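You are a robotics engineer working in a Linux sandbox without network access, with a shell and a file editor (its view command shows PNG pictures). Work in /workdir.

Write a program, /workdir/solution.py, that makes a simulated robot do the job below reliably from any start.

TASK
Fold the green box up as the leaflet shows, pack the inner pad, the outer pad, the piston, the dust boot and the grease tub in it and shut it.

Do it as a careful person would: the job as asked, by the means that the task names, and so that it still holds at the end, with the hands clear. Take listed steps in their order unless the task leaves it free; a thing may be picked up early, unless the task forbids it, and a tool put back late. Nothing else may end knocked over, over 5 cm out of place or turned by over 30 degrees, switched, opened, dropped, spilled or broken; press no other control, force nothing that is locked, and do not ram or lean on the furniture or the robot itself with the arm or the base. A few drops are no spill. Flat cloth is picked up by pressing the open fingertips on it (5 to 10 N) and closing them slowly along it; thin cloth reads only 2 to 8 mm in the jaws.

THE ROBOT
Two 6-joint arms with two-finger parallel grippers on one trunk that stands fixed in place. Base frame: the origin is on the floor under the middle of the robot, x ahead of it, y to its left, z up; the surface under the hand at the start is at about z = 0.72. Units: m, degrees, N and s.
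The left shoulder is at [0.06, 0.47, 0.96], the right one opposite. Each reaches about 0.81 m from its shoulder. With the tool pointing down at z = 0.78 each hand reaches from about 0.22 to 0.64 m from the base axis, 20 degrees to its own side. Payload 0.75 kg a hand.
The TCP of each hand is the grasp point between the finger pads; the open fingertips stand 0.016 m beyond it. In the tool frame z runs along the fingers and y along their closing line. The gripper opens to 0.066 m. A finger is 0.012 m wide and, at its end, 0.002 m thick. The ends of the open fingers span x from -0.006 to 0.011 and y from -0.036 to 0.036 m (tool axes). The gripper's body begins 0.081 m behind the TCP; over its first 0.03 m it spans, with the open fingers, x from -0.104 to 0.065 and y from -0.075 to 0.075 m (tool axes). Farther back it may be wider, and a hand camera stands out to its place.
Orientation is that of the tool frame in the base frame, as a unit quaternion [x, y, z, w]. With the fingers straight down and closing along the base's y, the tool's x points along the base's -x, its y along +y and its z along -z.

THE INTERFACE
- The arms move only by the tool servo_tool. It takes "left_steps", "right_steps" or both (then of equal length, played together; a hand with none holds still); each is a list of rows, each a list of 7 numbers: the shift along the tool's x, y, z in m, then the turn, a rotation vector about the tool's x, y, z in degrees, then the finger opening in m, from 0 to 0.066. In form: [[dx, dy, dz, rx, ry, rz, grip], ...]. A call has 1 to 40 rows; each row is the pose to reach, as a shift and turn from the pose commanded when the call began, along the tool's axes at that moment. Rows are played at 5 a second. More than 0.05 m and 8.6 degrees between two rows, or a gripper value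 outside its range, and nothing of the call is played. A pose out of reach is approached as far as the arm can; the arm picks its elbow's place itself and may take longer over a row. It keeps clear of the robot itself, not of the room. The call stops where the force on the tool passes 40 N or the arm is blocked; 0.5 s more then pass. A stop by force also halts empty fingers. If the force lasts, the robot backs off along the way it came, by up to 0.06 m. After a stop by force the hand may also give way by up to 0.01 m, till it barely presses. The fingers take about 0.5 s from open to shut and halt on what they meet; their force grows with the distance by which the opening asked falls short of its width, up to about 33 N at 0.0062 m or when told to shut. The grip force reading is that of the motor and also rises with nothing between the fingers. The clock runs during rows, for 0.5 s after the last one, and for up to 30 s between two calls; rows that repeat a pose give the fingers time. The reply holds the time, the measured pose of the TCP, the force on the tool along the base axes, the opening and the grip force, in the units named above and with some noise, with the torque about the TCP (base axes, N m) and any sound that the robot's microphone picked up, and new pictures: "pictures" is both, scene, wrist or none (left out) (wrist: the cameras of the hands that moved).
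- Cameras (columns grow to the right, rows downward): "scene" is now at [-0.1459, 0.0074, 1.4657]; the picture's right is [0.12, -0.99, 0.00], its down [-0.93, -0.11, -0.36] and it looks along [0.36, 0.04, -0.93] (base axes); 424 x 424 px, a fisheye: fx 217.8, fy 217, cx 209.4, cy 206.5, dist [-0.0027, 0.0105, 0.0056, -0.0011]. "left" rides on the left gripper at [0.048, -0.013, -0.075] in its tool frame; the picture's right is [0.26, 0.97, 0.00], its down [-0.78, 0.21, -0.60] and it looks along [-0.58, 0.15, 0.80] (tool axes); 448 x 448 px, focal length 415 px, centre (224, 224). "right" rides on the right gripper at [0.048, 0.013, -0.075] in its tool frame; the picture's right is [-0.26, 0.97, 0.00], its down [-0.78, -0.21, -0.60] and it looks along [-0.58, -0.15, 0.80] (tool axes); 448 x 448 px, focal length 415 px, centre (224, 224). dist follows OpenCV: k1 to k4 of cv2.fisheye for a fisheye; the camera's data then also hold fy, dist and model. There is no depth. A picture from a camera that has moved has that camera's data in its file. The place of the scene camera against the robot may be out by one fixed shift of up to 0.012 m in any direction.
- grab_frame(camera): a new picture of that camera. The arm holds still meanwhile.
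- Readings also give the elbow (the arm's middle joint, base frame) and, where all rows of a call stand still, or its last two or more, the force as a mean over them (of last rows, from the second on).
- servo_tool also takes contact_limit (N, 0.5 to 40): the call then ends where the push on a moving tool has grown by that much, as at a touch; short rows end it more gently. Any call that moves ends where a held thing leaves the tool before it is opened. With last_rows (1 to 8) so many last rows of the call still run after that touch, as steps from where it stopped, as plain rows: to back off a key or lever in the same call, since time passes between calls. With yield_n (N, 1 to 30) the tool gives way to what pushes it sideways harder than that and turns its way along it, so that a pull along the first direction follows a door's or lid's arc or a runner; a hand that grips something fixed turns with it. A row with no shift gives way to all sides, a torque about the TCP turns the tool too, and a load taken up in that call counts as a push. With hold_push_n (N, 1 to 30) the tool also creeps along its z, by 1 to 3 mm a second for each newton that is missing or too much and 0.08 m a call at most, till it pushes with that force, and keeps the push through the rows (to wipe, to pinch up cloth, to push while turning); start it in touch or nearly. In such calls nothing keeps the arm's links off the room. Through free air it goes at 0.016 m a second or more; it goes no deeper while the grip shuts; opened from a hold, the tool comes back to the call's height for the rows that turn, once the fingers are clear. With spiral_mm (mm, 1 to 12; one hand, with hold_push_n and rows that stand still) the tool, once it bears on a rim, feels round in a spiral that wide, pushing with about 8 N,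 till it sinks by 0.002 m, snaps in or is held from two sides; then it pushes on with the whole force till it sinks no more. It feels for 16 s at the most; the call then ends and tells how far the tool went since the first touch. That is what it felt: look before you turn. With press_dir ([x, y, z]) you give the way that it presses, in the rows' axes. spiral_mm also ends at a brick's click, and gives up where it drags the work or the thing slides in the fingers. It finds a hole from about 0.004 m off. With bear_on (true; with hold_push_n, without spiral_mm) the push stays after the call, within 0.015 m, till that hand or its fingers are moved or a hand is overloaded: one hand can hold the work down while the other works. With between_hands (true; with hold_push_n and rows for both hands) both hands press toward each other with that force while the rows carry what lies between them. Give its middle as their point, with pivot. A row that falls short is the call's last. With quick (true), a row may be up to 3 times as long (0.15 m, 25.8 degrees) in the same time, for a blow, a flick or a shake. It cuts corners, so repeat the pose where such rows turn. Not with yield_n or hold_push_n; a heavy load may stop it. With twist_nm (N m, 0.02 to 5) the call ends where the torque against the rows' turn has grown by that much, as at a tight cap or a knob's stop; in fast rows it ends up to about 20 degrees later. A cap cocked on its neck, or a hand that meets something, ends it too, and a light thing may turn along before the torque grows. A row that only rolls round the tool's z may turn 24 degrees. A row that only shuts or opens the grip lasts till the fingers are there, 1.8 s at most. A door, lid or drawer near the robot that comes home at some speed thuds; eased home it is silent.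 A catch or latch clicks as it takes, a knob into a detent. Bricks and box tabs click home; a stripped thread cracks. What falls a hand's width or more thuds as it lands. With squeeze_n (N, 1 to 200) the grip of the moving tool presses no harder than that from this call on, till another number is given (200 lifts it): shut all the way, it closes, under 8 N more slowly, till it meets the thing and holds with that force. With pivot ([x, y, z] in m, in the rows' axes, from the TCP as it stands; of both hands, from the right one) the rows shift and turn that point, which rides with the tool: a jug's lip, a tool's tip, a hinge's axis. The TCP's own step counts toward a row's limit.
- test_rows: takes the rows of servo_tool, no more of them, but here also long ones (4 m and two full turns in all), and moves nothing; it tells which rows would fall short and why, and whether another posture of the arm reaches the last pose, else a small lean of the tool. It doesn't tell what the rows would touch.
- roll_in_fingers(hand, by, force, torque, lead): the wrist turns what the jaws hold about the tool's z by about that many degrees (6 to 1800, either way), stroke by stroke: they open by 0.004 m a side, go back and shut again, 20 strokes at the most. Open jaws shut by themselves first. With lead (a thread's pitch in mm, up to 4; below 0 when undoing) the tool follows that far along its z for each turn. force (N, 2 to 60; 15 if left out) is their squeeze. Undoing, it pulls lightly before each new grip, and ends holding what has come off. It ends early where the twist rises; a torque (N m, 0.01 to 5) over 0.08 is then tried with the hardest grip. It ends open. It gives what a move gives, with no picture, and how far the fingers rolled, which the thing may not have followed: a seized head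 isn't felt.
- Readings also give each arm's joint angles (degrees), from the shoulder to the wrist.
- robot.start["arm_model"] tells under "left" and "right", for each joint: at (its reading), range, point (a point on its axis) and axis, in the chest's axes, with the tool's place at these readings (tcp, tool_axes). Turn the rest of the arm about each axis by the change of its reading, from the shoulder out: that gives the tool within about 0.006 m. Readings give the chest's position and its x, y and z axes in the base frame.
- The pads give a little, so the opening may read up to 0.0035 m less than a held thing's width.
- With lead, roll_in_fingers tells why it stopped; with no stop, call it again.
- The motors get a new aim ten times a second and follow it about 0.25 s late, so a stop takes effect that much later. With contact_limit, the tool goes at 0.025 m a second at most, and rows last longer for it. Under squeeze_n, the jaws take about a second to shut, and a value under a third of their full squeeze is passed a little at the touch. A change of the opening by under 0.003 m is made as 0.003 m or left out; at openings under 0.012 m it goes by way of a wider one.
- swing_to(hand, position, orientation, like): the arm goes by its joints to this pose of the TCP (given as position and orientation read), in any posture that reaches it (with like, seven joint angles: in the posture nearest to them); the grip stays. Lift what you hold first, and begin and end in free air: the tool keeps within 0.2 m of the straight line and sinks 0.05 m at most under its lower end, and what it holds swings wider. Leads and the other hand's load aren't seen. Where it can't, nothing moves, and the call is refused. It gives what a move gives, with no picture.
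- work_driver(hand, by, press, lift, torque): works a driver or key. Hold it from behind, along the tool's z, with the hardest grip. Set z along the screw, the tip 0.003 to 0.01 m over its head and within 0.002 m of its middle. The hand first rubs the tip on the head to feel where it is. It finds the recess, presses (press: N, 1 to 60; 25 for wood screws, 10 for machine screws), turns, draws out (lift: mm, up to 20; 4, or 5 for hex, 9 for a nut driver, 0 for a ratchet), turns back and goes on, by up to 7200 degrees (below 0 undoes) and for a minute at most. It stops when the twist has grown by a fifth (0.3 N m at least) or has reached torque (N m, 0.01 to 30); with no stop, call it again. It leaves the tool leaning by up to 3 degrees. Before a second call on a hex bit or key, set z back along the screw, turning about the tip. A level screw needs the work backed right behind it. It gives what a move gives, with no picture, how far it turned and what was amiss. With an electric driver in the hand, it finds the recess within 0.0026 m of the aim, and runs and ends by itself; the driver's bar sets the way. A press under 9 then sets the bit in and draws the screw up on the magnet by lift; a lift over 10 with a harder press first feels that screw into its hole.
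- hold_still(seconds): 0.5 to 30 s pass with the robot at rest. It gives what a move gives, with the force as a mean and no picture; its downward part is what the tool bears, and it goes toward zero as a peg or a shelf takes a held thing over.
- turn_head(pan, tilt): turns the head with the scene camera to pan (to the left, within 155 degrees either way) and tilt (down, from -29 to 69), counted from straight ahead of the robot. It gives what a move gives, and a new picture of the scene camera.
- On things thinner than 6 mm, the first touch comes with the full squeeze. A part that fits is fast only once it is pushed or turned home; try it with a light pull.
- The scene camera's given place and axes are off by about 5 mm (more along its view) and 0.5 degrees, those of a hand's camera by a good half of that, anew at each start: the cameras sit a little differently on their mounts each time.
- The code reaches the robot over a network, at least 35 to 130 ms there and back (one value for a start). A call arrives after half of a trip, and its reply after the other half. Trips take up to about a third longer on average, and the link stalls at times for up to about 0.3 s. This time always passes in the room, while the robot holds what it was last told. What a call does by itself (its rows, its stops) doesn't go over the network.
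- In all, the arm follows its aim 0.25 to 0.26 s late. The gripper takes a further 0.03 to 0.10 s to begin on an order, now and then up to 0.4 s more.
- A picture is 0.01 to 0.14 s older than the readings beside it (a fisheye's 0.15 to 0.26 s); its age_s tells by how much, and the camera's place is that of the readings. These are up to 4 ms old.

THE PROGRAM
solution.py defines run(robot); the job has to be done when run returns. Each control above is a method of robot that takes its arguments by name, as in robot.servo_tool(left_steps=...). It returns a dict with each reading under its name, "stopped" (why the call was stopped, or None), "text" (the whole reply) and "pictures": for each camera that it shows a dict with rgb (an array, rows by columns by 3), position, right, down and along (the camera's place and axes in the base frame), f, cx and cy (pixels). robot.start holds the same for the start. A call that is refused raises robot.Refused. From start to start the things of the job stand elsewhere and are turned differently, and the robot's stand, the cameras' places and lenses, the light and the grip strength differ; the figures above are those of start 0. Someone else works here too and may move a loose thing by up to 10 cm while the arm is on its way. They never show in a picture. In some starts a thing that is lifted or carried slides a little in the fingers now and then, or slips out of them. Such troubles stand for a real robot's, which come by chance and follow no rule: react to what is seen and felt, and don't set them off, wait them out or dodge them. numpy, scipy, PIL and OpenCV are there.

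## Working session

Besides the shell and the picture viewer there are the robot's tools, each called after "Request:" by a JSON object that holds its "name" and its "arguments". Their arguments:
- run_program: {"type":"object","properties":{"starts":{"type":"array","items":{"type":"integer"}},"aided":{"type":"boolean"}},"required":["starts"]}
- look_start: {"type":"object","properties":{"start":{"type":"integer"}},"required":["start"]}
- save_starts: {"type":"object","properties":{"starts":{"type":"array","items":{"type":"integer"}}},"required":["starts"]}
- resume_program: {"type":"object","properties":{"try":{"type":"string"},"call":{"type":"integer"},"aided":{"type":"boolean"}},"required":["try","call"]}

Start 0 reads:
time: 0.0
left_position: [0.3226, 0.145, 1.0198]
left_orientation: [0.001, 1.0, 0.004, -0.004]
left_contact_force: [-0.3, 0.1, 0.7]
left_torque: [0.0, 0.01, 0.01]
left_gripper_width: 0.066
left_grasp_force: 0.0
left_joint angles: [51.0, 12.0, 0.0, 82.0, 0.1, 86.7, 50.8]
left_elbow: [0.1359, 0.376, 1.2409]
right_position: [0.3304, -0.1285, 1.048]
right_orientation: [-0.001, 1.0, -0.005, -0.004]
right_contact_force: [0.4, -0.2, 0.4]
right_torque: [-0.01, -0.05, -0.02]
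right_gripper_width: 0.066
right_grasp_force: 0.1
right_joint angles: [51.7, 15.7, 0.0, 71.4, 0.0, 93.7, 51.5]
right_elbow: [0.1459, -0.3609, 1.233]
chest position: [-0.0, -0.0, 0.9601]
chest axes: [[1.0, -0.0004, 0.0], [0.0004, 1.0, 0.0], [0.0, 0.0, 1.0]]
head pan, tilt: [6.9, 68.8]
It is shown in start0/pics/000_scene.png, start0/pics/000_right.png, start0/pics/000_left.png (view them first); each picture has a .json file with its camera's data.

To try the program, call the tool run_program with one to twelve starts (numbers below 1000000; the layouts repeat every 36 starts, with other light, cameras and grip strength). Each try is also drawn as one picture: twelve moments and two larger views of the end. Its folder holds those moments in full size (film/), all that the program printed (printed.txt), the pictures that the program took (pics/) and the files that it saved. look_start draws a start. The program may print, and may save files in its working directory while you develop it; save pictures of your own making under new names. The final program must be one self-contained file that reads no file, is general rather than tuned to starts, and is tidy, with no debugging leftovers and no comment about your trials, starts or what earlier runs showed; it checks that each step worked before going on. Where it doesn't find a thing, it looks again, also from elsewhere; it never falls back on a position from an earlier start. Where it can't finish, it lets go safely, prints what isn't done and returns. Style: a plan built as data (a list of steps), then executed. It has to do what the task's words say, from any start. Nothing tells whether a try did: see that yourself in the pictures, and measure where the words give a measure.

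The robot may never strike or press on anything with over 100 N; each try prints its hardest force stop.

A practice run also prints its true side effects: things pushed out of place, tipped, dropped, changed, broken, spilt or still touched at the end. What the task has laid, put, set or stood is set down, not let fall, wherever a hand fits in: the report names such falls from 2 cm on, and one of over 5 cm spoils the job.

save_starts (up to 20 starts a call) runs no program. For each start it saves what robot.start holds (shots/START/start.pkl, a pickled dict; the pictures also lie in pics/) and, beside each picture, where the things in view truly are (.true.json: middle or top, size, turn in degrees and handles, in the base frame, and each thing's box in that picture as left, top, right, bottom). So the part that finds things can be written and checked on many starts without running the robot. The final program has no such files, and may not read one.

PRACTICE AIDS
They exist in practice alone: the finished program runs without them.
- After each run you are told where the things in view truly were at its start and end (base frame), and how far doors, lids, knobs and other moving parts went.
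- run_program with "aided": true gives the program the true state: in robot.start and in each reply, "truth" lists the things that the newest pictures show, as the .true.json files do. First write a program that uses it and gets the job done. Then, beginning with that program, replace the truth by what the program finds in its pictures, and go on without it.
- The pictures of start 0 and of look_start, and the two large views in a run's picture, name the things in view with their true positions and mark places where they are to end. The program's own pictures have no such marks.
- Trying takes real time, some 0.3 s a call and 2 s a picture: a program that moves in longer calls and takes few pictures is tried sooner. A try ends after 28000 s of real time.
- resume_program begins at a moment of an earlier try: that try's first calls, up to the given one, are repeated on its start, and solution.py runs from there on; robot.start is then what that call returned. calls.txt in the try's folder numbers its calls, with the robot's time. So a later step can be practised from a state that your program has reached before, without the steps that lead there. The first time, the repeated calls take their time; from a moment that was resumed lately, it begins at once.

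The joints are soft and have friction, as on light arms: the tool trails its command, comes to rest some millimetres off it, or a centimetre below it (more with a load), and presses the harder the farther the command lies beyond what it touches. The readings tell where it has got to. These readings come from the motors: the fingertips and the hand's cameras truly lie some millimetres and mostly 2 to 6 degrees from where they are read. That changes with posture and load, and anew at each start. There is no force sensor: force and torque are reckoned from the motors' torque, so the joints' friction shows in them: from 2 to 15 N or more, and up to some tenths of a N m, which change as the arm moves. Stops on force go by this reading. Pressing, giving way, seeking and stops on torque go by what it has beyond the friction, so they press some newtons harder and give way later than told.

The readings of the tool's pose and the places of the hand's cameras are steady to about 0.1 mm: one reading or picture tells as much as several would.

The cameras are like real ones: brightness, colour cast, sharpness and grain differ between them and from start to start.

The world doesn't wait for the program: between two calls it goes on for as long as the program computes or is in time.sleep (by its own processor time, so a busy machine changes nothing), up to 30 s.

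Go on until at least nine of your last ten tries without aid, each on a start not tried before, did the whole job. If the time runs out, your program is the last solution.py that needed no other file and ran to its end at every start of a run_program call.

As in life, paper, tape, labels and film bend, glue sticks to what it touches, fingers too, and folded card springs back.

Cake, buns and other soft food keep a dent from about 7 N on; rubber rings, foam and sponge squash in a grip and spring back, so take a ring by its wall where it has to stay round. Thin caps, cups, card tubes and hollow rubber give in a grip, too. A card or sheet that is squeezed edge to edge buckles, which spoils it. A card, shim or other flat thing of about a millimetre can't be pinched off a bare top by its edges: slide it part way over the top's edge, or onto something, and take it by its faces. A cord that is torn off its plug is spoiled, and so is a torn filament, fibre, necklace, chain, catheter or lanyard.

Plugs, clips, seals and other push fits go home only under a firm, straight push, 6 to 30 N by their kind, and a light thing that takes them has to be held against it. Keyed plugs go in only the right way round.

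```bash
cd /workdir; ls -laR . | head -50; nproc; free -g; python3 -V; cat start0/pics/*.json
```

```text
.:
total 16
drwxr-xr-x  4 agent agent 4096 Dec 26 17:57 .
drwxr-xr-x 22 root  root  4096 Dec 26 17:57 ..
drwxr-xr-x  2 agent agent 4096 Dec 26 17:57 pics
drwxr-xr-x  3 agent agent 4096 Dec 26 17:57 start0

./pics:
total 8
drwxr-xr-x 2 agent agent 4096 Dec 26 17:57 .
drwxr-xr-x 4 agent agent 4096 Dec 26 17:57 ..

./start0:
total 12
drwxr-xr-x 3 agent agent 4096 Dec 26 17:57 .
drwxr-xr-x 4 agent agent 4096 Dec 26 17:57 ..
drwxr-xr-x 2 agent agent 4096 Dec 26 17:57 pics

./start0/pics:
total 844
drwxr-xr-x 2 agent agent   4096 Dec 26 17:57 .
drwxr-xr-x 3 agent agent   4096 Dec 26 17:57 ..
-rw-r--r-- 1 agent agent    197 Jan  1  1970 000_left.json
-rw-r--r-- 1 agent agent 253859 Jan  1  1970 000_left.png
-rw-r--r-- 1 agent agent    200 Jan  1  1970 000_right.json
-rw-r--r-- 1 agent agent 316706 Jan  1  1970 000_right.png
-rw-r--r-- 1 agent agent    275 Jan  1  1970 000_scene.json
-rw-r--r-- 1 agent agent 269202 Jan  1  1970 000_scene.png
2
               total        used        free      shared  buff/cache   available
Mem:               3           0           3           0           0           3
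Swap:              0           0           0
Python 3.13.15
{"position": [0.2741, 0.1318, 1.0946], "right": [-0.2539, 0.9671, 0.0119], "down": [0.782, 0.1981, 0.5909], "along": [0.5691, 0.1594, -0.8067], "f": 415.1, "cx": 224.0, "cy": 224.0, "age_s": 0.121}{"position": [0.2826, -0.1147, 1.1225], "right": [0.2546, 0.967, -0.0119], "down": [0.7811, -0.1984, 0.5921], "along": [0.5702, -0.1601, -0.8057], "f": 415.1, "cx": 224.0, "cy": 224.0, "age_s": 0.094}{"position": [-0.1459, 0.0074, 1.4657], "right": [0.1197, -0.9928, 0.0], "down": [-0.9253, -0.1115, -0.3624], "along": [0.3598, 0.0434, -0.932], "f": 217.8, "cx": 209.4, "cy": 206.5, "fy": 217.0, "dist": [-0.0027, 0.0105, 0.0056, -0.0011], "model": "fisheye", "age_s": 0.178}
```

View /workdir/start0/pics/000_scene.png

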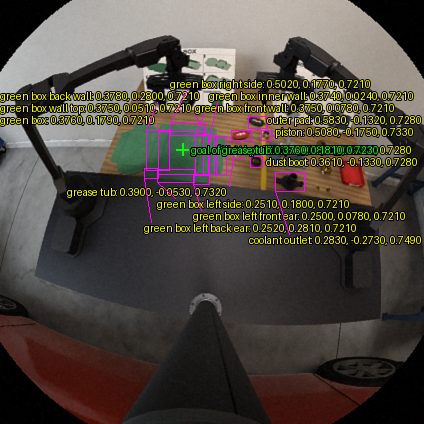

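View /workdir/start0/pics/000_left.png

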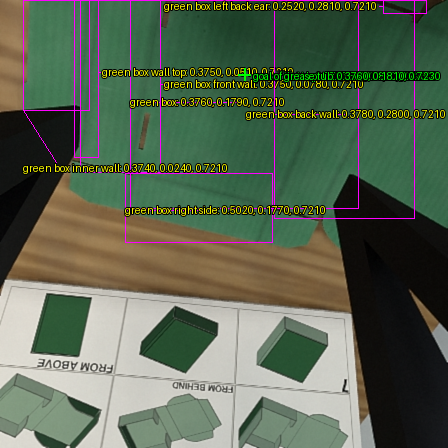

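View /workdir/start0/pics/000_right.png

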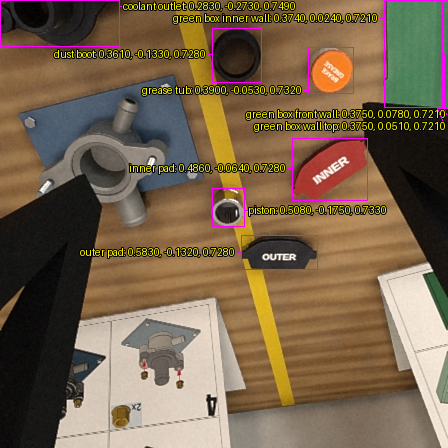

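Request:
{"name": "save_starts", "arguments": {"starts": [0,1,2,3,4,5,6,7,8,9,10,11,12,13,14,15,16,17,18,19]}}

```text
shots/0: start.pkl, pics/000_scene.true.json, pics/000_right.true.json, pics/000_left.true.json
shots/1: start.pkl, pics/000_scene.true.json, pics/000_right.true.json, pics/000_left.true.json
shots/2: start.pkl, pics/000_scene.true.json, pics/000_right.true.json, pics/000_left.true.json
shots/3: start.pkl, pics/000_scene.true.json, pics/000_right.true.json, pics/000_left.true.json
shots/4: start.pkl, pics/000_scene.true.json, pics/000_right.true.json, pics/000_left.true.json
shots/5: start.pkl, pics/000_scene.true.json, pics/000_right.true.json, pics/000_left.true.json
shots/6: start.pkl, pics/000_scene.true.json, pics/000_right.true.json, pics/000_left.true.json
shots/7: start.pkl, pics/000_scene.true.json, pics/000_right.true.json, pics/000_left.true.json
shots/8: start.pkl, pics/000_scene.true.json, pics/000_right.true.json, pics/000_left.true.json
shots/9: start.pkl, pics/000_scene.true.json, pics/000_right.true.json, pics/000_left.true.json
shots/10: start.pkl, pics/000_scene.true.json, pics/000_right.true.json, pics/000_left.true.json
shots/11: start.pkl, pics/000_scene.true.json, pics/000_right.true.json, pics/000_left.true.json
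shots/12: start.pkl, pics/000_scene.true.json, pics/000_right.true.json, pics/000_left.true.json
shots/13: start.pkl, pics/000_scene.true.json, pics/000_right.true.json, pics/000_left.true.json
shots/14: start.pkl, pics/000_scene.true.json, pics/000_right.true.json, pics/000_left.true.json
shots/15: start.pkl, pics/000_scene.true.json, pics/000_right.true.json, pics/000_left.true.json
shots/16: start.pkl, pics/000_scene.true.json, pics/000_right.true.json, pics/000_left.true.json
shots/17: start.pkl, pics/000_scene.true.json, pics/000_right.true.json, pics/000_left.true.json
shots/18: start.pkl, pics/000_scene.true.json, pics/000_right.true.json, pics/000_left.true.json
shots/19: start.pkl, pics/000_scene.true.json, pics/000_right.true.json, pics/000_left.true.json
```

```bash
cd /workdir; ls -R shots | head -30; cat shots/0/pics/*scene*.true.json; python3 -c "
import pickle
d=pickle.load(open('shots/0/start.pkl','rb'))
for k,v in d.items():
    if k!='pictures': print(k,':',v)
"; pip list 2>/dev/null
```

```text
shots:
0
1
10
11
12
13
14
15
16
17
18
19
2
3
4
5
6
7
8
9

shots/0:
pics
start.pkl

shots/0/pics:
000_left.json
000_left.png
000_left.true.json
{"time_s": 0.0, "things": [{"name": "green box", "centre": [0.376, 0.179, 0.721], "size": [0.203, 0.153, 0.003], "yaw": -1.0, "tilt": 0, "foot_top_z": [0.72, 0.723], "box": [158, 131, 203, 174]}, {"name": "inner pad", "centre": [0.486, -0.064, 0.728], "size": [0.088, 0.042, 0.016], "yaw": 117.0, "tilt": 0, "foot_top_z": [0.72, 0.736], "box": [231, 130, 251, 140]}, {"name": "green box inside", "top": [0.376, 0.181, 0.723], "size": [0.176, 0.116], "yaw": -1.0}, {"name": "outer pad", "centre": [0.583, -0.132, 0.728], "size": [0.088, 0.042, 0.016], "yaw": 77.0, "tilt": 0, "foot_top_z": [0.72, 0.736], "box": [248, 116, 266,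 128]}, {"name": "piston", "centre": [0.508, -0.175, 0.733], "size": [0.034, 0.034, 0.026], "yaw": 29.0, "tilt": 0, "foot_top_z": [0.72, 0.746], "box": [261, 130, 271, 140]}, {"name": "dust boot", "centre": [0.361, -0.133, 0.728], "size": [0.044, 0.042, 0.016], "yaw": -50.0, "tilt": 0, "foot_top_z": [0.72, 0.736], "box": [250, 156, 262, 167]}, {"name": "grease tub", "centre": [0.39, -0.053, 0.732], "size": [0.036, 0.036, 0.024], "yaw": -138.0, "tilt": 0, "foot_top_z": [0.72, 0.744], "box": [233, 147, 242, 158]}, {"name": "green box left side", "centre": [0.251, 0.18, 0.721], "moves": "turns", "axis": [0.01, 1.0, 0.0], "pivot": [0.275, 0.18, 0.721], "now": 0.0, "shut_open": [90.0, 0.0], "box": [157, 169, 194, 182]}, {"name": "green box front wall", "centre": [0.375, 0.078, 0.721], "moves": "turns", "axis": [-1.0, 0.01, 0.0], "pivot": [0.375, 0.102, 0.721], "now": -0.0, "shut_open": [90.0, 0.0], "box": [195, 134, 214, 175]}, {"name": "green box left front ear", "centre": [0.25, 0.078, 0.721], "handles": [[0.259, 0.055, 0.721]], "moves": "turns", "axis": [-1.0, 0.01, 0.0], "pivot": [0.249, 0.107, 0.721], "now": -0.0, "shut_open": [90.0, 0.0], "box": [193, 174, 209, 184]}, {"name": "green box wall top", "centre": [0.375, 0.051, 0.721], "moves": "turns", "axis": [-1.0, 0.01, 0.0], "pivot": [0.375, 0.054, 0.721], "now": -0.0, "shut_open": [90.0, 0.0], "box": [208, 136, 216, 175]}, {"name": "green box inner wall", "centre": [0.374, 0.024, 0.721], "handles": [[0.374, 0.008, 0.721]], "moves": "turns", "axis": [-1.0, 0.01, 0.0], "pivot": [0.375, 0.047, 0.721], "now": -0.0, "shut_open": [90.0, 0.0], "box": [209, 136, 226, 175]}, {"name": "green box back wall", "centre": [0.378, 0.28, 0.721], "moves": "turns", "axis": [1.0, -0.01, 0.0], "pivot": [0.377, 0.255, 0.721], "now": -0.0, "shut_open":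 [90.0, 0.0], "box": [146, 130, 169, 170]}, {"name": "green box left back ear", "centre": [0.252, 0.281, 0.721], "handles": [[0.262, 0.301, 0.721]], "moves": "turns", "axis": [1.0, -0.01, 0.0], "pivot": [0.251, 0.254, 0.721], "now": 0.0, "shut_open": [90.0, 0.0], "box": [144, 168, 158, 178]}, {"name": "coolant outlet", "centre": [0.283, -0.273, 0.749], "size": [0.122, 0.068, 0.058], "yaw": -90.0, "tilt": 0, "foot_top_z": [0.72, 0.778], "box": [275, 172, 304, 191]}, {"name": "green box right side", "centre": [0.502, 0.177, 0.721], "moves": "turns", "axis": [-0.01, -1.0, 0.0], "pivot": [0.478, 0.178, 0.721], "now": 0.0, "shut_open": [90.0, 0.0], "box": [170, 123, 205, 135]}]}stopped : None
text : time: 0.0
left_position: [0.3226, 0.145, 1.0198]
left_orientation: [0.001, 1.0, 0.004, -0.004]
left_contact_force: [-0.3, 0.1, 0.7]
left_torque: [0.0, 0.01, 0.01]
left_gripper_width: 0.066
left_grasp_force: 0.0
left_joint angles: [51.0, 12.0, 0.0, 82.0, 0.1, 86.7, 50.8]
left_elbow: [0.1359, 0.376, 1.2409]
right_position: [0.3304, -0.1285, 1.048]
right_orientation: [-0.001, 1.0, -0.005, -0.004]
right_contact_force: [0.4, -0.2, 0.4]
right_torque: [-0.01, -0.05, -0.02]
right_gripper_width: 0.066
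right_grasp_force: 0.1
right_joint angles: [51.7, 15.7, 0.0, 71.4, 0.0, 93.7, 51.5]
right_elbow: [0.1459, -0.3609, 1.233]
chest position: [-0.0, -0.0, 0.9601]
chest axes: [[1.0, -0.0004, 0.0], [0.0004, 1.0, 0.0], [0.0, 0.0, 1.0]]
head pan, tilt: [6.9, 68.8]
time : 0.0
left_position : [0.3226, 0.145, 1.0198]
left_orientation : [0.001, 1.0, 0.004, -0.004]
left_contact_force : [-0.3, 0.1, 0.7]
left_torque : [0.0, 0.01, 0.01]
left_gripper_width : 0.066
left_grasp_force : 0.0
left_joint angles : [51.0, 12.0, 0.0, 82.0, 0.1, 86.7, 50.8]
left_elbow : [0.1359, 0.376, 1.2409]
right_position : [0.3304, -0.1285, 1.048]
right_orientation : [-0.001, 1.0, -0.005, -0.004]
right_contact_force : [0.4, -0.2, 0.4]
right_torque : [-0.01, -0.05, -0.02]
right_gripper_width : 0.066
right_grasp_force : 0.1
right_joint angles : [51.7, 15.7, 0.0, 71.4, 0.0, 93.7, 51.5]
right_elbow : [0.1459, -0.3609, 1.233]
chest position : [-0.0, -0.0, 0.9601]
chest axes : [[1.0, -0.0004, 0.0], [0.0004, 1.0, 0.0], [0.0, 0.0, 1.0]]
head pan, tilt : [6.9, 68.8]
arm_model : {'left': {'at': [51.02, 12.04, 0.0, 82.0, 0.12, 86.68, 50.85], 'range': [[-175.0, 175.0], [-104.0, 70.0], [0.0, 0.0], [2.0, 178.0], [-175.0, 175.0], [-105.0, 126.0], [-175.0, 175.0]], 'point': [[0.06, 0.47, -0.048], [0.06, 0.47, 0.0], [0.06, 0.47, 0.0], [0.136, 0.3761, 0.281], [0.2615, 0.221, 0.2669], [0.3243, 0.1435, 0.2599], [0.3233, 0.1444, 0.1551]], 'axis': [[0.0, 0.0, -1.0], [0.7773, 0.6291, 0.0], [0.0, 0.0, 0.0], [0.7773, 0.6291, 0.0], [-0.6276, 0.7754, 0.0704], [0.7772, 0.6292, -0.0021], [0.0094, -0.0084, 0.9999]], 'slides': [False, False, False, False, False, False, False], 'tcp': [0.3225, 0.1452, 0.0601], 'tool_axes': [[-1.0, 0.0019, 0.0087], [0.002, 1.0, 0.0083], [-0.0086, 0.0084, -0.9999]]}, 'right': {'at': [51.65, 15.74, 0.0, 71.35,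 -0.04, 93.69, 51.53], 'range': [[-175.0, 175.0], [-104.0, 70.0], [0.0, 0.0], [2.0, 178.0], [-175.0, 175.0], [-105.0, 126.0], [-175.0, 175.0]], 'point': [[0.06, -0.47, -0.0481], [0.06, -0.47, 0.0], [0.06, -0.47, 0.0], [0.1461, -0.3612, 0.2726], [0.27, -0.2046, 0.2827], [0.3319, -0.1262, 0.2878], [0.3311, -0.1274, 0.1831]], 'axis': [[0.0, 0.0, 1.0], [-0.7843, 0.6204, 0.0], [0.0, 0.0, 0.0], [-0.7843, 0.6204, 0.0], [0.6196, 0.7833, 0.0507], [-0.7842, 0.6205, -0.0006], [-0.0079, -0.0111, -0.9999]], 'slides': [False, False, False, False, False, False, False], 'tcp': [0.3304, -0.1285, 0.0881], 'tool_axes': [[-1.0, -0.0013, 0.0072], [-0.0014, 0.9999, -0.0111], [-0.0072, -0.0111, -0.9999]]}}
```

```bash
cd /workdir; mkdir -p v; python3 -c "
import pickle, numpy as np, cv2
ims=[]
for s in range(6):
    d=pickle.load(open(f'shots/{s}/start.pkl','rb'))
    im=d['pictures']['scene']['rgb'][20:230,80:380]
    ims.append(cv2.resize(im,None,fx=2.2,fy=2.2,interpolation=cv2.INTER_CUBIC))
g=np.vstack([np.hstack(ims[i:i+2]) for i in (0,2,4)])
cv2.imwrite('v/a.png',g[...,::-1])
print({k:(v if k!='rgb' else v.shape) for k,v in d['pictures']['scene'].items()})
"; python3 -c "import numpy,scipy,cv2,PIL;print(numpy.__version__,scipy.__version__,cv2.__version__,PIL.__version__)"; python3 -c "import matplotlib"; which gcc g++ cc
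```

```text
{'position': array([-0.1248, -0.046 ,  1.5014]), 'right': array([-0.4887, -0.8725,  0.    ]), 'down': array([-0.5947,  0.3331, -0.7317]), 'along': array([ 0.6384, -0.3576, -0.6816]), 'f': 217.8, 'cx': 209.4, 'cy': 206.5, 'fy': 217.0, 'dist': array([-0.0027,  0.0105,  0.0056, -0.0011]), 'model': 'fisheye', 'age_s': 0.196, 'rgb': (424, 424, 3)}
2.3.5 1.16.1 4.12.0 12.3.0Traceback (most recent call last):
  File "<string>", line 1, in <module>
    import matplotlib
ModuleNotFoundError: No module named 'matplotlib'
which: no gcc in (/usr/local/sbin:/usr/local/bin:/usr/sbin:/usr/bin:/sbin:/bin)
which: no g++ in (/usr/local/sbin:/usr/local/bin:/usr/sbin:/usr/bin:/sbin:/bin)
which: no cc in (/usr/local/sbin:/usr/local/bin:/usr/sbin:/usr/bin:/sbin:/bin)
```

View /workdir/v/a.png

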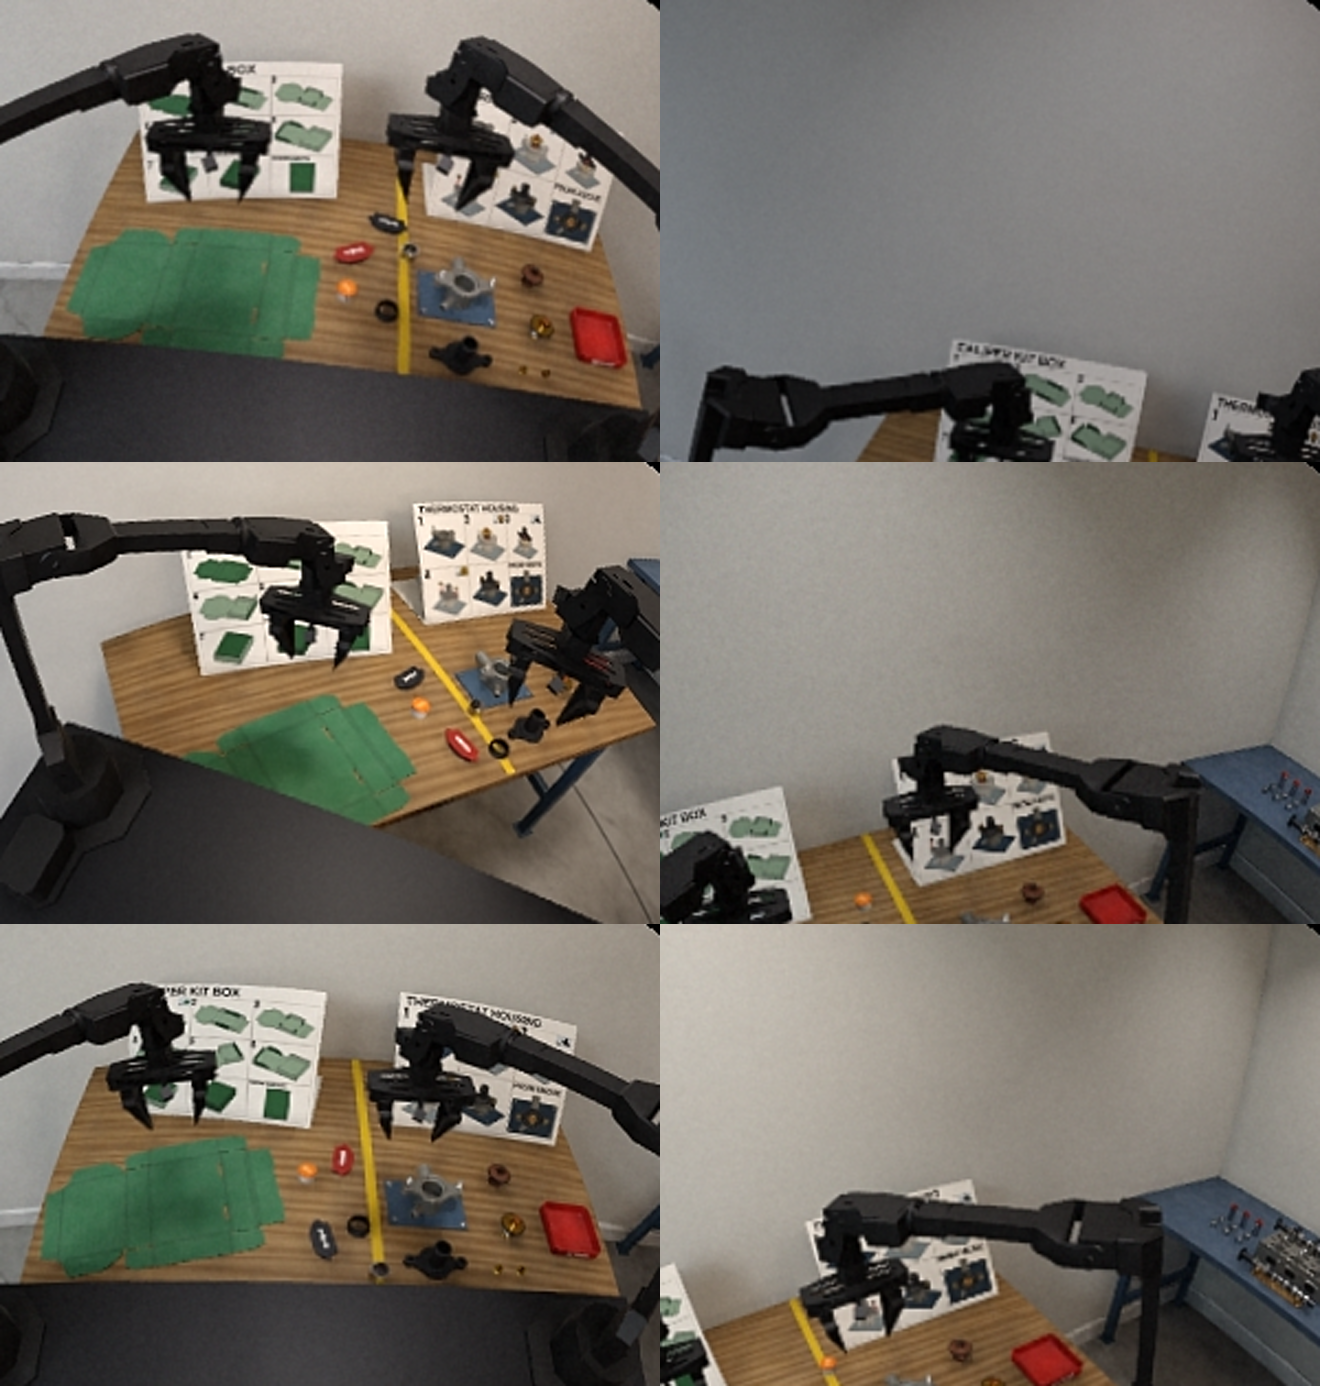

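Request:
{"name": "save_starts", "arguments": {"starts": [20,21,22,23,24,25,26,27,28,29,30,31,32,33,34,35]}}

```text
shots/20: start.pkl, pics/000_scene.true.json, pics/000_right.true.json, pics/000_left.true.json
shots/21: start.pkl, pics/000_scene.true.json, pics/000_right.true.json, pics/000_left.true.json
shots/22: start.pkl, pics/000_scene.true.json, pics/000_right.true.json, pics/000_left.true.json
shots/23: start.pkl, pics/000_scene.true.json, pics/000_right.true.json, pics/000_left.true.json
shots/24: start.pkl, pics/000_scene.true.json, pics/000_right.true.json, pics/000_left.true.json
shots/25: start.pkl, pics/000_scene.true.json, pics/000_right.true.json, pics/000_left.true.json
shots/26: start.pkl, pics/000_scene.true.json, pics/000_right.true.json, pics/000_left.true.json
shots/27: start.pkl, pics/000_scene.true.json, pics/000_right.true.json, pics/000_left.true.json
shots/28: start.pkl, pics/000_scene.true.json, pics/000_right.true.json, pics/000_left.true.json
shots/29: start.pkl, pics/000_scene.true.json, pics/000_right.true.json, pics/000_left.true.json
shots/30: start.pkl, pics/000_scene.true.json, pics/000_right.true.json, pics/000_left.true.json
shots/31: start.pkl, pics/000_scene.true.json, pics/000_right.true.json, pics/000_left.true.json
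shots/32: start.pkl, pics/000_scene.true.json, pics/000_right.true.json, pics/000_left.true.json
shots/33: start.pkl, pics/000_scene.true.json, pics/000_right.true.json, pics/000_left.true.json
shots/34: start.pkl, pics/000_scene.true.json, pics/000_right.true.json, pics/000_left.true.json
shots/35: start.pkl, pics/000_scene.true.json, pics/000_right.true.json, pics/000_left.true.json
```

```bash
cd /workdir; cat > tab.py <<'E'
import json,glob,pickle
names={}
for s in range(36):
    T={}
    for f in glob.glob(f'shots/{s}/pics/*.true.json'):
        for t in json.load(open(f))['things']:
            T[t['name']]=t; names.setdefault(t['name'],(s,t))
    d=pickle.load(open(f'shots/{s}/start.pkl','rb'))
    def g(n):
        t=T.get(n)
        return f"{t['centre'][0]:.2f},{t['centre'][1]:5.2f},{t['yaw']:4.0f}" if t else '      -        '
    print(f'{s:2d}',g('green box'),T.get('green box',{}).get('size'),T.get('green box',{}).get('foot_top_z',[0])[0],'|',' | '.join(g(n) for n in ['inner pad','outer pad','piston','dust boot','grease tub']))
for n,(s,t) in names.items(): print(s,{k:v for k,v in t.items() if k!='box'})
E
python3 tab.py
```

```text
 0 0.38, 0.18,  -1 [0.203, 0.153, 0.003] 0.72 | 0.49,-0.06, 117 | 0.58,-0.13,  77 | 0.51,-0.17,  29 | 0.36,-0.13, -50 | 0.39,-0.05,-138
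 1 0.31, 0.14,   7 [0.203, 0.153, 0.003] 0.72 | 0.31,-0.09,  15 | 0.41,-0.19, -22 | 0.25,-0.19,  21 | 0.42,-0.11, -74 | 0.56,-0.16, 153
 2 0.31, 0.18,  51 [0.203, 0.153, 0.003] 0.72 | 0.48,-0.07,  57 | 0.61, 0.07, 152 | 0.59,-0.08,  -5 | 0.52,-0.15, -23 | 0.53, 0.03, -35
 3 0.46, 0.10,  -3 [0.203, 0.153, 0.003] 0.72 | 0.35,-0.16, -23 | 0.47,-0.20, -87 | 0.34,-0.24,-123 | 0.55,-0.17,  -4 | 0.63,-0.19,-150
 4 0.43, 0.20,  11 [0.203, 0.153, 0.003] 0.72 | 0.52,-0.11, 172 | 0.32,-0.06,  14 | 0.25,-0.16,-134 | 0.35,-0.13,  -7 | 0.48,-0.04,-131
 5 0.43, 0.16,   2 [0.203, 0.153, 0.003] 0.72 | 0.31,-0.03,  -6 | 0.42,-0.05, -14 | 0.25,-0.17, -22 | 0.39,-0.13, -58 | 0.60,-0.17, 155
 6 0.41, 0.10, -24 [0.203, 0.153, 0.003] 0.72 | 0.45,-0.16, 179 | 0.67,-0.18, -49 | 0.26,-0.13,  68 | 0.46,-0.24,  80 | 0.33,-0.20, 135
 7 0.31, 0.11, -12 [0.203, 0.153, 0.003] 0.72 | 0.23,-0.13,  -8 | 0.34,-0.13, 124 | 0.53,-0.19, 104 | 0.54,-0.09,  97 | 0.49, 0.01, 131
 8 0.38, 0.15, -15 [0.203, 0.153, 0.003] 0.72 | 0.30,-0.07, 125 | 0.43,-0.07,  -3 | 0.29,-0.17, 142 | 0.50,-0.16, -83 | 0.54, 0.01, 107
 9 0.37, 0.20, -15 [0.203, 0.153, 0.003] 0.72 | 0.37,-0.10,   6 | 0.52,-0.18, -45 | 0.29,-0.12, -91 | 0.56, 0.10,  62 | 0.55,-0.06, 162
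10 0.35, 0.17,  -6 [0.203, 0.153, 0.003] 0.72 | 0.26,-0.06,  -1 | 0.44,-0.10, -24 | 0.27,-0.14, -77 | 0.57,-0.07, 113 | 0.33,-0.14, 104
11 0.39, 0.07, -15 [0.203, 0.153, 0.003] 0.72 | 0.28,-0.19,  72 | 0.39,-0.16, 149 | 0.55,-0.10,-109 | 0.39,-0.25, -16 | 0.54,-0.23, 165
12 0.43, 0.17,  20 [0.203, 0.153, 0.003] 0.72 | 0.41,-0.15, -89 | 0.34,-0.20,-106 | 0.27,-0.22, -47 | 0.51,-0.09,-169 | 0.57,-0.18,  50
13 0.35, 0.21,  12 [0.203, 0.153, 0.003] 0.72 | 0.60,-0.14,  -5 | 0.45,-0.07,-172 | 0.29,-0.06, 160 | 0.35,-0.14, -97 | 0.56, 0.07, 170
14 0.34, 0.21,  23 [0.203, 0.153, 0.003] 0.72 | 0.29,-0.04, -35 | 0.27,-0.14, 151 | 0.38,-0.10,-122 | 0.52,-0.15,-156 | 0.51,-0.05,-131
15 0.38, 0.16, -31 [0.203, 0.153, 0.003] 0.72 | 0.57,-0.02, -23 | 0.57,-0.12,  74 | 0.49,-0.10, -86 | 0.37,-0.13,-113 | 0.26,-0.03, 173
16 0.40, 0.16,  23 [0.203, 0.153, 0.003] 0.72 | 0.33,-0.07, -90 | 0.55,-0.14, -56 | 0.27,-0.08, -75 | 0.46,-0.08, -53 | 0.56,-0.03, -68
17 0.43, 0.11,  -3 [0.203, 0.153, 0.003] 0.72 | 0.27,-0.05, 151 | 0.42,-0.13,  27 | 0.25,-0.16, 159 | 0.59,-0.19,  90 | 0.51,-0.15, -98
18 0.35, 0.16, -32 [0.203, 0.153, 0.003] 0.72 | 0.53,-0.20, -78 | 0.38,-0.07, -21 | 0.31,-0.17, -28 | 0.48,-0.07, -30 | 0.52, 0.03, 109
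19 0.41, 0.17,  25 [0.203, 0.153, 0.003] 0.72 | 0.25,-0.07,   7 | 0.55,-0.15, 152 | 0.33,-0.10,-171 | 0.45,-0.14,-167 | 0.24,-0.15,  13
20 0.33, 0.24, -18 [0.203, 0.153, 0.003] 0.72 | 0.44,-0.14, 130 | 0.30,-0.08, 172 | 0.57,-0.11, 167 | 0.29,-0.15, -20 | 0.44,-0.04, 170
21 0.32, 0.21,  55 [0.203, 0.153, 0.003] 0.72 | 0.43,-0.10,  59 | 0.47, 0.03,  56 | 0.34,-0.03,  12 | 0.63, 0.19,  27 | 0.65, 0.11,  -2
22 0.38, 0.10,  22 [0.203, 0.153, 0.003] 0.72 | 0.27,-0.11, -17 | 0.44,-0.17,   6 | 0.26,-0.22, -30 | 0.52,-0.09,-137 | 0.32,-0.20,  -9
23 0.39, 0.08, -11 [0.203, 0.153, 0.003] 0.72 | 0.35,-0.14,  95 | 0.54,-0.21, 165 | 0.44,-0.22,  12 | 0.59, 0.07,-144 | 0.43,-0.16,-164
24 0.40, 0.22,  28 [0.203, 0.153, 0.003] 0.72 | 0.34,-0.04,   2 | 0.49,-0.07, -98 | 0.28,-0.11, 145 | 0.60,-0.10, -71 | 0.53,-0.20, 116
25 0.35, 0.18, -13 [0.203, 0.153, 0.003] 0.72 | 0.55,-0.05, -11 | 0.40,-0.11,  25 | 0.32,-0.20, -29 | 0.28,-0.11,-139 | 0.53,-0.16,  61
26 0.41, 0.07,  20 [0.203, 0.153, 0.003] 0.72 | 0.28,-0.20,  12 | 0.42,-0.19,-144 | 0.60,-0.17,-131 | 0.52,-0.15, 152 | 0.59,-0.07, 179
27 0.45, 0.22,   2 [0.203, 0.153, 0.003] 0.72 | 0.36,-0.07,-154 | 0.57,-0.07, -42 | 0.32,-0.16,  93 | 0.56,-0.20,  82 | 0.46,-0.04,-124
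28 0.43, 0.17,  21 [0.203, 0.153, 0.003] 0.72 | 0.35,-0.08,-111 | 0.27,-0.03,-103 | 0.58,-0.15, -43 | 0.40,-0.17,-171 | 0.44,-0.11, 113
29 0.34, 0.19,   8 [0.203, 0.153, 0.003] 0.72 | 0.24,-0.11,  83 | 0.59,-0.04,  14 | 0.31,-0.11,-152 | 0.50,-0.02,  70 | 0.26,-0.01,-108
30 0.42, 0.16, -20 [0.203, 0.153, 0.003] 0.72 | 0.29,-0.03,  -2 | 0.46,-0.07,   1 | 0.32,-0.13,-126 | 0.50,-0.19, 127 | 0.58,-0.06,-117
31 0.31, 0.17,  26 [0.203, 0.153, 0.003] 0.72 | 0.52,-0.07, 132 | 0.61, 0.10, -16 | 0.45,-0.09,-106 | 0.54, 0.02,  14 | 0.59,-0.03,   7
32 0.38, 0.18,  -8 [0.203, 0.153, 0.003] 0.72 | 0.31,-0.05, 144 | 0.42,-0.03,   0 | 0.41,-0.13, 118 | 0.55,-0.12,-149 | 0.56,-0.03,  -6
33 0.46, 0.23,  27 [0.203, 0.153, 0.003] 0.72 | 0.28,-0.06, -56 | 0.62,-0.12,   5 | 0.31,-0.14, 172 | 0.49,-0.06, 131 | 0.41,-0.03, -52
34 0.42, 0.02,  -4 [0.203, 0.153, 0.003] 0.72 | 0.28,-0.14, -55 | 0.59,-0.21,-152 | 0.32,-0.27, 165 | 0.40,-0.21,  -4 | 0.61,-0.12,-122
35 0.36, 0.15,  -2 [0.203, 0.153, 0.003] 0.72 | 0.29,-0.09, -61 | 0.40,-0.20,  -1 | 0.27,-0.21,  81 | 0.52,-0.15, -49 | 0.56, 0.08, 135
0 {'name': 'green box', 'centre': [0.376, 0.179, 0.721], 'size': [0.203, 0.153, 0.003], 'yaw': -1.0, 'tilt': 0, 'foot_top_z': [0.72, 0.723]}
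0 {'name': 'inner pad', 'centre': [0.486, -0.064, 0.728], 'size': [0.088, 0.042, 0.016], 'yaw': 117.0, 'tilt': 0, 'foot_top_z': [0.72, 0.736]}
0 {'name': 'green box inside', 'top': [0.376, 0.181, 0.723], 'size': [0.176, 0.116], 'yaw': -1.0}
0 {'name': 'outer pad', 'centre': [0.583, -0.132, 0.728], 'size': [0.088, 0.042, 0.016], 'yaw': 77.0, 'tilt': 0, 'foot_top_z': [0.72, 0.736]}
0 {'name': 'piston', 'centre': [0.508, -0.175, 0.733], 'size': [0.034, 0.034, 0.026], 'yaw': 29.0, 'tilt': 0, 'foot_top_z': [0.72, 0.746]}
0 {'name': 'dust boot', 'centre': [0.361, -0.133, 0.728], 'size': [0.044, 0.042, 0.016], 'yaw': -50.0, 'tilt': 0, 'foot_top_z': [0.72, 0.736]}
0 {'name': 'grease tub', 'centre': [0.39, -0.053, 0.732], 'size': [0.036, 0.036, 0.024], 'yaw': -138.0, 'tilt': 0, 'foot_top_z': [0.72, 0.744]}
0 {'name': 'green box left side', 'centre': [0.251, 0.18, 0.721], 'moves': 'turns', 'axis': [0.01, 1.0, 0.0], 'pivot': [0.275, 0.18, 0.721], 'now': 0.0, 'shut_open': [90.0, 0.0]}
0 {'name': 'green box front wall', 'centre': [0.375, 0.078, 0.721], 'moves': 'turns', 'axis': [-1.0, 0.01, 0.0], 'pivot': [0.375, 0.102, 0.721], 'now': -0.0, 'shut_open': [90.0, 0.0]}
0 {'name': 'green box left front ear', 'centre': [0.25, 0.078, 0.721], 'handles': [[0.259, 0.055, 0.721]], 'moves': 'turns', 'axis': [-1.0, 0.01, 0.0], 'pivot': [0.249, 0.107, 0.721], 'now': -0.0, 'shut_open': [90.0, 0.0]}
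0 {'name': 'green box wall top', 'centre': [0.375, 0.051, 0.721], 'moves': 'turns', 'axis': [-1.0, 0.01, 0.0], 'pivot': [0.375, 0.054, 0.721], 'now': -0.0, 'shut_open': [90.0, 0.0]}
0 {'name': 'green box inner wall', 'centre': [0.374, 0.024, 0.721], 'handles': [[0.374, 0.008, 0.721]], 'moves': 'turns', 'axis': [-1.0, 0.01, 0.0], 'pivot': [0.375, 0.047, 0.721], 'now': -0.0, 'shut_open': [90.0, 0.0]}
0 {'name': 'green box back wall', 'centre': [0.378, 0.28, 0.721], 'moves': 'turns', 'axis': [1.0, -0.01, 0.0], 'pivot': [0.377, 0.255, 0.721], 'now': -0.0, 'shut_open': [90.0, 0.0]}
0 {'name': 'green box left back ear', 'centre': [0.252, 0.281, 0.721], 'handles': [[0.262, 0.301, 0.721]], 'moves': 'turns', 'axis': [1.0, -0.01, 0.0], 'pivot': [0.251, 0.254, 0.721], 'now': 0.0, 'shut_open': [90.0, 0.0]}
0 {'name': 'coolant outlet', 'centre': [0.283, -0.273, 0.749], 'size': [0.122, 0.068, 0.058], 'yaw': -90.0, 'tilt': 0, 'foot_top_z': [0.72, 0.778]}
0 {'name': 'green box right side', 'centre': [0.502, 0.177, 0.721], 'moves': 'turns', 'axis': [-0.01, -1.0, 0.0], 'pivot': [0.478, 0.178, 0.721], 'now': 0.0, 'shut_open': [90.0, 0.0]}
1 {'name': 'green box right front ear', 'centre': [0.449, 0.049, 0.721], 'handles': [[0.447, 0.026, 0.721]], 'moves': 'turns', 'axis': [-0.99, -0.12, 0.0], 'pivot': [0.446, 0.079, 0.721], 'now': -0.0, 'shut_open': [90.0, 0.0]}
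1 {'name': 'green box right back ear', 'centre': [0.425, 0.251, 0.721], 'handles': [[0.419, 0.271, 0.721]], 'moves': 'turns', 'axis': [0.99, 0.12, 0.0], 'pivot': [0.429, 0.224, 0.721], 'now': 0.0, 'shut_open': [90.0, 0.0]}
1 {'name': 'green box right lid wing', 'centre': [0.404, 0.348, 0.721], 'handles': [[0.416, 0.361, 0.721]], 'moves': 'turns', 'axis': [0.12, -0.99, 0.0], 'pivot': [0.386, 0.343, 0.721], 'now': 0.0, 'shut_open': [90.0, 0.0]}
1 {'name': 'leaflet', 'centre': [0.707, 0.08, 0.853], 'size': [0.42, 0.193, 0.265], 'yaw': -89.0, 'tilt': 0, 'foot_top_z': [0.72, 0.985]}
7 {'name': 'green box lid', 'centre': [0.348, 0.305, 0.721], 'moves': 'turns', 'axis': [0.98, -0.2, 0.0], 'pivot': [0.334, 0.234, 0.721], 'now': 0.0, 'shut_open': [90.0, 0.0]}
17 {'name': 'rusty thermostat', 'centre': [0.498, -0.443, 0.745], 'size': [0.052, 0.052, 0.051], 'yaw': -90.0, 'tilt': 0, 'foot_top_z': [0.72, 0.771]}
17 {'name': 'new thermostat', 'centre': [0.368, -0.443, 0.745], 'size': [0.052, 0.052, 0.051], 'yaw': -90.0, 'tilt': 0, 'foot_top_z': [0.72, 0.771]}
17 {'name': 'green box left lid wing', 'centre': [0.328, 0.314, 0.721], 'handles': [[0.315, 0.326, 0.721]], 'moves': 'turns', 'axis': [0.05, 1.0, 0.0], 'pivot': [0.346, 0.31, 0.721], 'now': 0.0, 'shut_open': [90.0, 0.0]}
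```

```bash
cd /workdir; cat > base0.py <<'E'
import numpy as np, cv2, pickle
from scipy.spatial.transform import Rotation as Rot

def tool_rot(yaw=0., pitch=0., roll=0.):
    """fingers down, closing along y; then pitched (fingers swing toward +x), rolled about x, yawed about z"""
    R0 = np.diag([-1., 1., -1.])
    return Rot.from_euler('z', yaw, degrees=True).as_matrix() @ Rot.from_euler('x', roll, degrees=True).as_matrix() @ Rot.from_euler('y', -pitch, degrees=True).as_matrix() @ R0

class Bot:
    def __init__(s, robot):
        s.r = robot; s.last = robot.start
        s.cmd = {h: s.read(h) for h in ('left', 'right')}
        s.grip = {h: robot.start[h + '_gripper_width'] for h in ('left', 'right')}
        s.n = 0
    def read(s, h):
        return np.array(s.last[h + '_position'], float), Rot.from_quat(s.last[h + '_orientation']).as_matrix()
    def go(s, h, p, R=None, grip=None, step=0.04, ang=8., **kw):
        p0, R0 = s.cmd[h]; p = np.array(p, float)
        if R is None: R = R0
        if grip is not None: s.grip[h] = grip
        d = R0.T @ (p - p0); w = Rot.from_matrix(R0.T @ R).as_rotvec(degrees=True)
        n = int(max(1, np.ceil(np.linalg.norm(d) / step), np.ceil(np.linalg.norm(w) / ang)))
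        rows = [list(d * k / n) + list(w * k / n) + [s.grip[h]] for k in range(1, n + 1)]
        rows.append(rows[-1])
        s.last = s.r.servo_tool(**{h + '_steps': rows}, **kw)
        s.cmd[h] = (p, R)
        return s.last
    def snap(s, cam, name):
        r = s.r.grab_frame(camera=cam)
        pickle.dump(r, open(name + '.pkl', 'wb'))
        return r
E
cat base0.py > solution.py; cat >> solution.py <<'E'
def run(robot):
    b = Bot(robot)
    r = b.go('right', [0.33,-0.33,1.05], tool_rot(20))
    print(r['text'])
    k=0
    for p,R in [([0.42,0.24,0.98],tool_rot(-10,40)),([0.47,0.32,0.98],tool_rot(-10,40)),([0.47,0.17,0.98],tool_rot(-10,40)),([0.50,0.32,0.89],tool_rot(-10,35)),([0.50,0.17,0.89],tool_rot(-10,35)),
                ([0.36,0.16,0.98],tool_rot(0,-30)),([0.36,0.32,0.98],tool_rot(0,-30)),([0.36,0.06,0.88],tool_rot(0,-30)),([0.36,0.38,0.88],tool_rot(0,-30))]:
        r=b.go('left',p,R); print(p, r['left_position'], r['stopped'], r['left_joint angles'], r['left_contact_force'])
        q=b.snap('left',f'l{k}'); k+=1
    print(q['text']); print(q.keys())
    b.go('left',[0.33,0.4,1.1],tool_rot(0))
    r=robot.turn_head(pan=10,tilt=55); print(r['text'])
E
```

```text
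(no output)
```

Request:
{"name": "run_program", "arguments": {"starts": [0], "aided": true}}

```text
start 0: the program ran to its end; ended at 24 s after 21 calls; force stops 0; side effects: none; picture: runs/003_start0/film.png
truly, at the start (base frame, m): green box middle [0.376, 0.179, 0.721], turned -1.0 degrees; inner pad middle [0.486, -0.064, 0.728], turned 117.0 degrees; green box inside top [0.376, 0.181, 0.723], turned -1.0 degrees; outer pad middle [0.583, -0.132, 0.728], turned 77.0 degrees; piston middle [0.508, -0.175, 0.733], turned 29.0 degrees; dust boot middle [0.361, -0.133, 0.728], turned -50.0 degrees; grease tub middle [0.39, -0.053, 0.732], turned -138.0 degrees; green box left side middle [0.251, 0.18, 0.721], turned to 0.0 degrees (shut 90.0, open 0.0); green box front wall middle [0.375, 0.078, 0.721], turned to -0.0 degrees (shut 90.0, open 0.0); green box left front ear middle [0.25, 0.078, 0.721], turned to -0.0 degrees (shut 90.0, open 0.0); green box wall top middle [0.375, 0.051, 0.721], turned to -0.0 degrees (shut 90.0, open 0.0); green box inner wall middle [0.374, 0.024, 0.721], turned to -0.0 degrees (shut 90.0, open 0.0); green box back wall middle [0.378, 0.28, 0.721], turned to -0.0 degrees (shut 90.0, open 0.0); green box left back ear middle [0.252, 0.281, 0.721], turned to 0.0 degrees (shut 90.0, open 0.0); coolant outlet middle [0.283, -0.273, 0.749], turned -90.0 degrees; green box right side middle [0.502, 0.177, 0.721], turned to 0.0 degrees (shut 90.0, open 0.0)
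truly, at the end (base frame, m): green box middle [0.376, 0.179, 0.721], turned -1.0 degrees; inner pad middle [0.486, -0.064, 0.728], turned 117.0 degrees; green box inside top [0.376, 0.181, 0.723], turned -1.0 degrees; outer pad middle [0.583, -0.132, 0.728], turned 77.0 degrees; piston middle [0.508, -0.175, 0.733], turned 29.0 degrees; dust boot middle [0.361, -0.133, 0.728], turned -50.0 degrees; grease tub middle [0.39, -0.053, 0.732], turned -138.0 degrees; coolant outlet middle [0.283, -0.273, 0.749], turned -90.0 degrees; new thermostat middle [0.368, -0.443, 0.745], turned -90.0 degrees; rusty thermostat middle [0.498, -0.443, 0.745], turned -90.0 degrees; green box lid middle [0.379, 0.375, 0.721], turned to 0.0 degrees (shut 90.0, open 0.0); green box left lid wing middle [0.263, 0.38, 0.721], turned to 0.0 degrees (shut 90.0, open 0.0); green box lid flap middle [0.38, 0.466, 0.721], turned to 0.0 degrees (shut 90.0, open 0.0); green box back wall middle [0.378, 0.28, 0.721], turned to -0.0 degrees (shut 90.0, open 0.0); green box left back ear middle [0.252, 0.281, 0.721], turned to 0.0 degrees (shut 90.0, open 0.0); green box right lid wing middle [0.494, 0.377, 0.721], turned to 0.0 degrees (shut 90.0, open 0.0)
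truly, parts that move: green box left side turns from 90 (shut) to 0 (open) degrees: 0 at the start, 0 to 0 on the way, 0 at the end; green box front wall turns from 90 (shut) to 0 (open) degrees: -0 at the start, -0 to -0 on the way, -0 at the end; green box left front ear turns from 90 (shut) to 0 (open) degrees: -0 at the start, -0 to -0 on the way, -0 at the end; green box wall top turns from 90 (shut) to 0 (open) degrees: -0 at the start, -0 to -0 on the way, -0 at the end; green box inner wall turns from 90 (shut) to 0 (open) degrees: -0 at the start, -0 to -0 on the way, -0 at the end; green box back wall turns from 90 (shut) to 0 (open) degrees: -0 at the start, -0 to -0 on the way, -0 at the end; green box left back ear turns from 90 (shut) to 0 (open) degrees: 0 at the start, 0 to 0 on the way, 0 at the end; green box right side turns from 90 (shut) to 0 (open) degrees: 0 at the start, 0 to 0 on the way, 0 at the end
left_torque: [-0.03, -0.1, 0.02]
left_gripper_width: 0.066
left_grasp_force: 0.1
left_joint angles: [51.0, 12.0, 0.0, 82.0, 0.1, 86.7, 50.8]
left_elbow: [0.1359, 0.376, 1.2409]
right_position: [0.3303, -0.3279, 1.048]
right_orientation: [-0.172, 0.985, 0.002, -0.003]
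right_contact_force: [11.5, 6.6, 6.5]
right_torque: [-0.16, 0.3, -0.01]
right_gripper_width: 0.066
right_grasp_force: 0.1
right_joint angles: [27.5, -9.9, 0.0, 103.3, 0.3, 86.9, 7.7]
right_elbow: [0.0659, -0.467, 1.2661]
right joints allow a turn about the tool's z of: [160.0, -180.0]
chest position: [-0.0, -0.0, 0.9601]
chest axes: [[1.0, 0.0, 0.0], [0.0, 1.0, 0.0], [0.0, 0.0, 1.0]]
head pan, tilt: [6.9, 68.8]
[0.42, 0.24, 0.98] [0.4196, 0.2378, 0.9728] None [41.9, -2.2, 0.0, 118.6, -36.1, 34.7, 56.6] [10.1, -11.7, 0.5]
[0.47, 0.32, 0.98] [0.4673, 0.321, 0.9735] None [24.1, -3.3, 0.0, 119.8, -19.5, 26.8, 28.9] [2.6, -2.5, -2.4]
[0.47, 0.17, 0.98] [0.4678, 0.1741, 0.9847] None [44.1, 10.3, 0.0, 100.5, -34.0, 39.6, 55.1] [-8.8, 11.7, -2.5]
[0.5, 0.32, 0.89] [0.5006, 0.3175, 0.8978] None [21.6, 10.7, 0.0, 117.1, -19.7, 18.0, 28.8] [1.5, -3.1, 5.5]
[0.5, 0.17, 0.89] [0.4965, 0.1712, 0.8916] None [40.6, 22.9, 0.0, 98.8, -33.4, 31.5, 55.5] [-10.5, 11.2, 0.7]
[0.36, 0.16, 0.98] [0.3582, 0.1608, 0.9829] None [37.9, 30.7, 0.0, 65.2, 18.6, 107.3, 39.4] [-14.2, 9.9, -2.9]
[0.36, 0.32, 0.98] [0.3603, 0.3175, 0.9734] None [20.7, 16.9, 0.0, 89.7, 10.8, 102.8, 20.2] [17.3, -7.5, 1.4]
[0.36, 0.06, 0.88] [0.3596, 0.0608, 0.8834] None [45.8, 52.1, 0.0, 45.5, 21.3, 103.0, 46.7] [-20.4, 21.1, -2.1]
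[0.36, 0.38, 0.88] [0.3578, 0.3801, 0.8726] None [12.5, 21.7, 0.0, 103.6, 6.8, 85.3, 9.9] [14.7, -4.0, -2.7]
taken
dict_keys(['stopped', 'text', 'taken', 'truth', 'pictures'])
time: 24.2
left_position: [0.3309, 0.4014, 1.0935]
left_orientation: [0.001, 1.0, -0.004, -0.014]
left_contact_force: [2.0, -0.3, -8.0]
left_torque: [-0.08, -0.3, 0.02]
left_gripper_width: 0.066
left_grasp_force: 0.1
left_joint angles: [13.6, -13.9, 0.0, 98.6, 0.9, 96.8, 13.5]
left_elbow: [0.046, 0.473, 1.2659]
right_position: [0.3294, -0.329, 1.0479]
right_orientation: [-0.171, 0.985, 0.002, -0.002]
right_contact_force: [5.0, 2.5, 0.5]
right_torque: [-0.06, 0.1, -0.01]
right_gripper_width: 0.066
right_grasp_force: 0.0
right_joint angles: [27.4, -10.3, 0.0, 103.7, 0.4, 86.7, 7.6]
right_elbow: [0.0651, -0.4682, 1.266]
chest position: [-0.0, -0.0, 0.9601]
chest axes: [[1.0, 0.0, 0.0], [0.0, 1.0, 0.0], [0.0, 0.0, 1.0]]
head pan, tilt: [10.1, 55.1]
```

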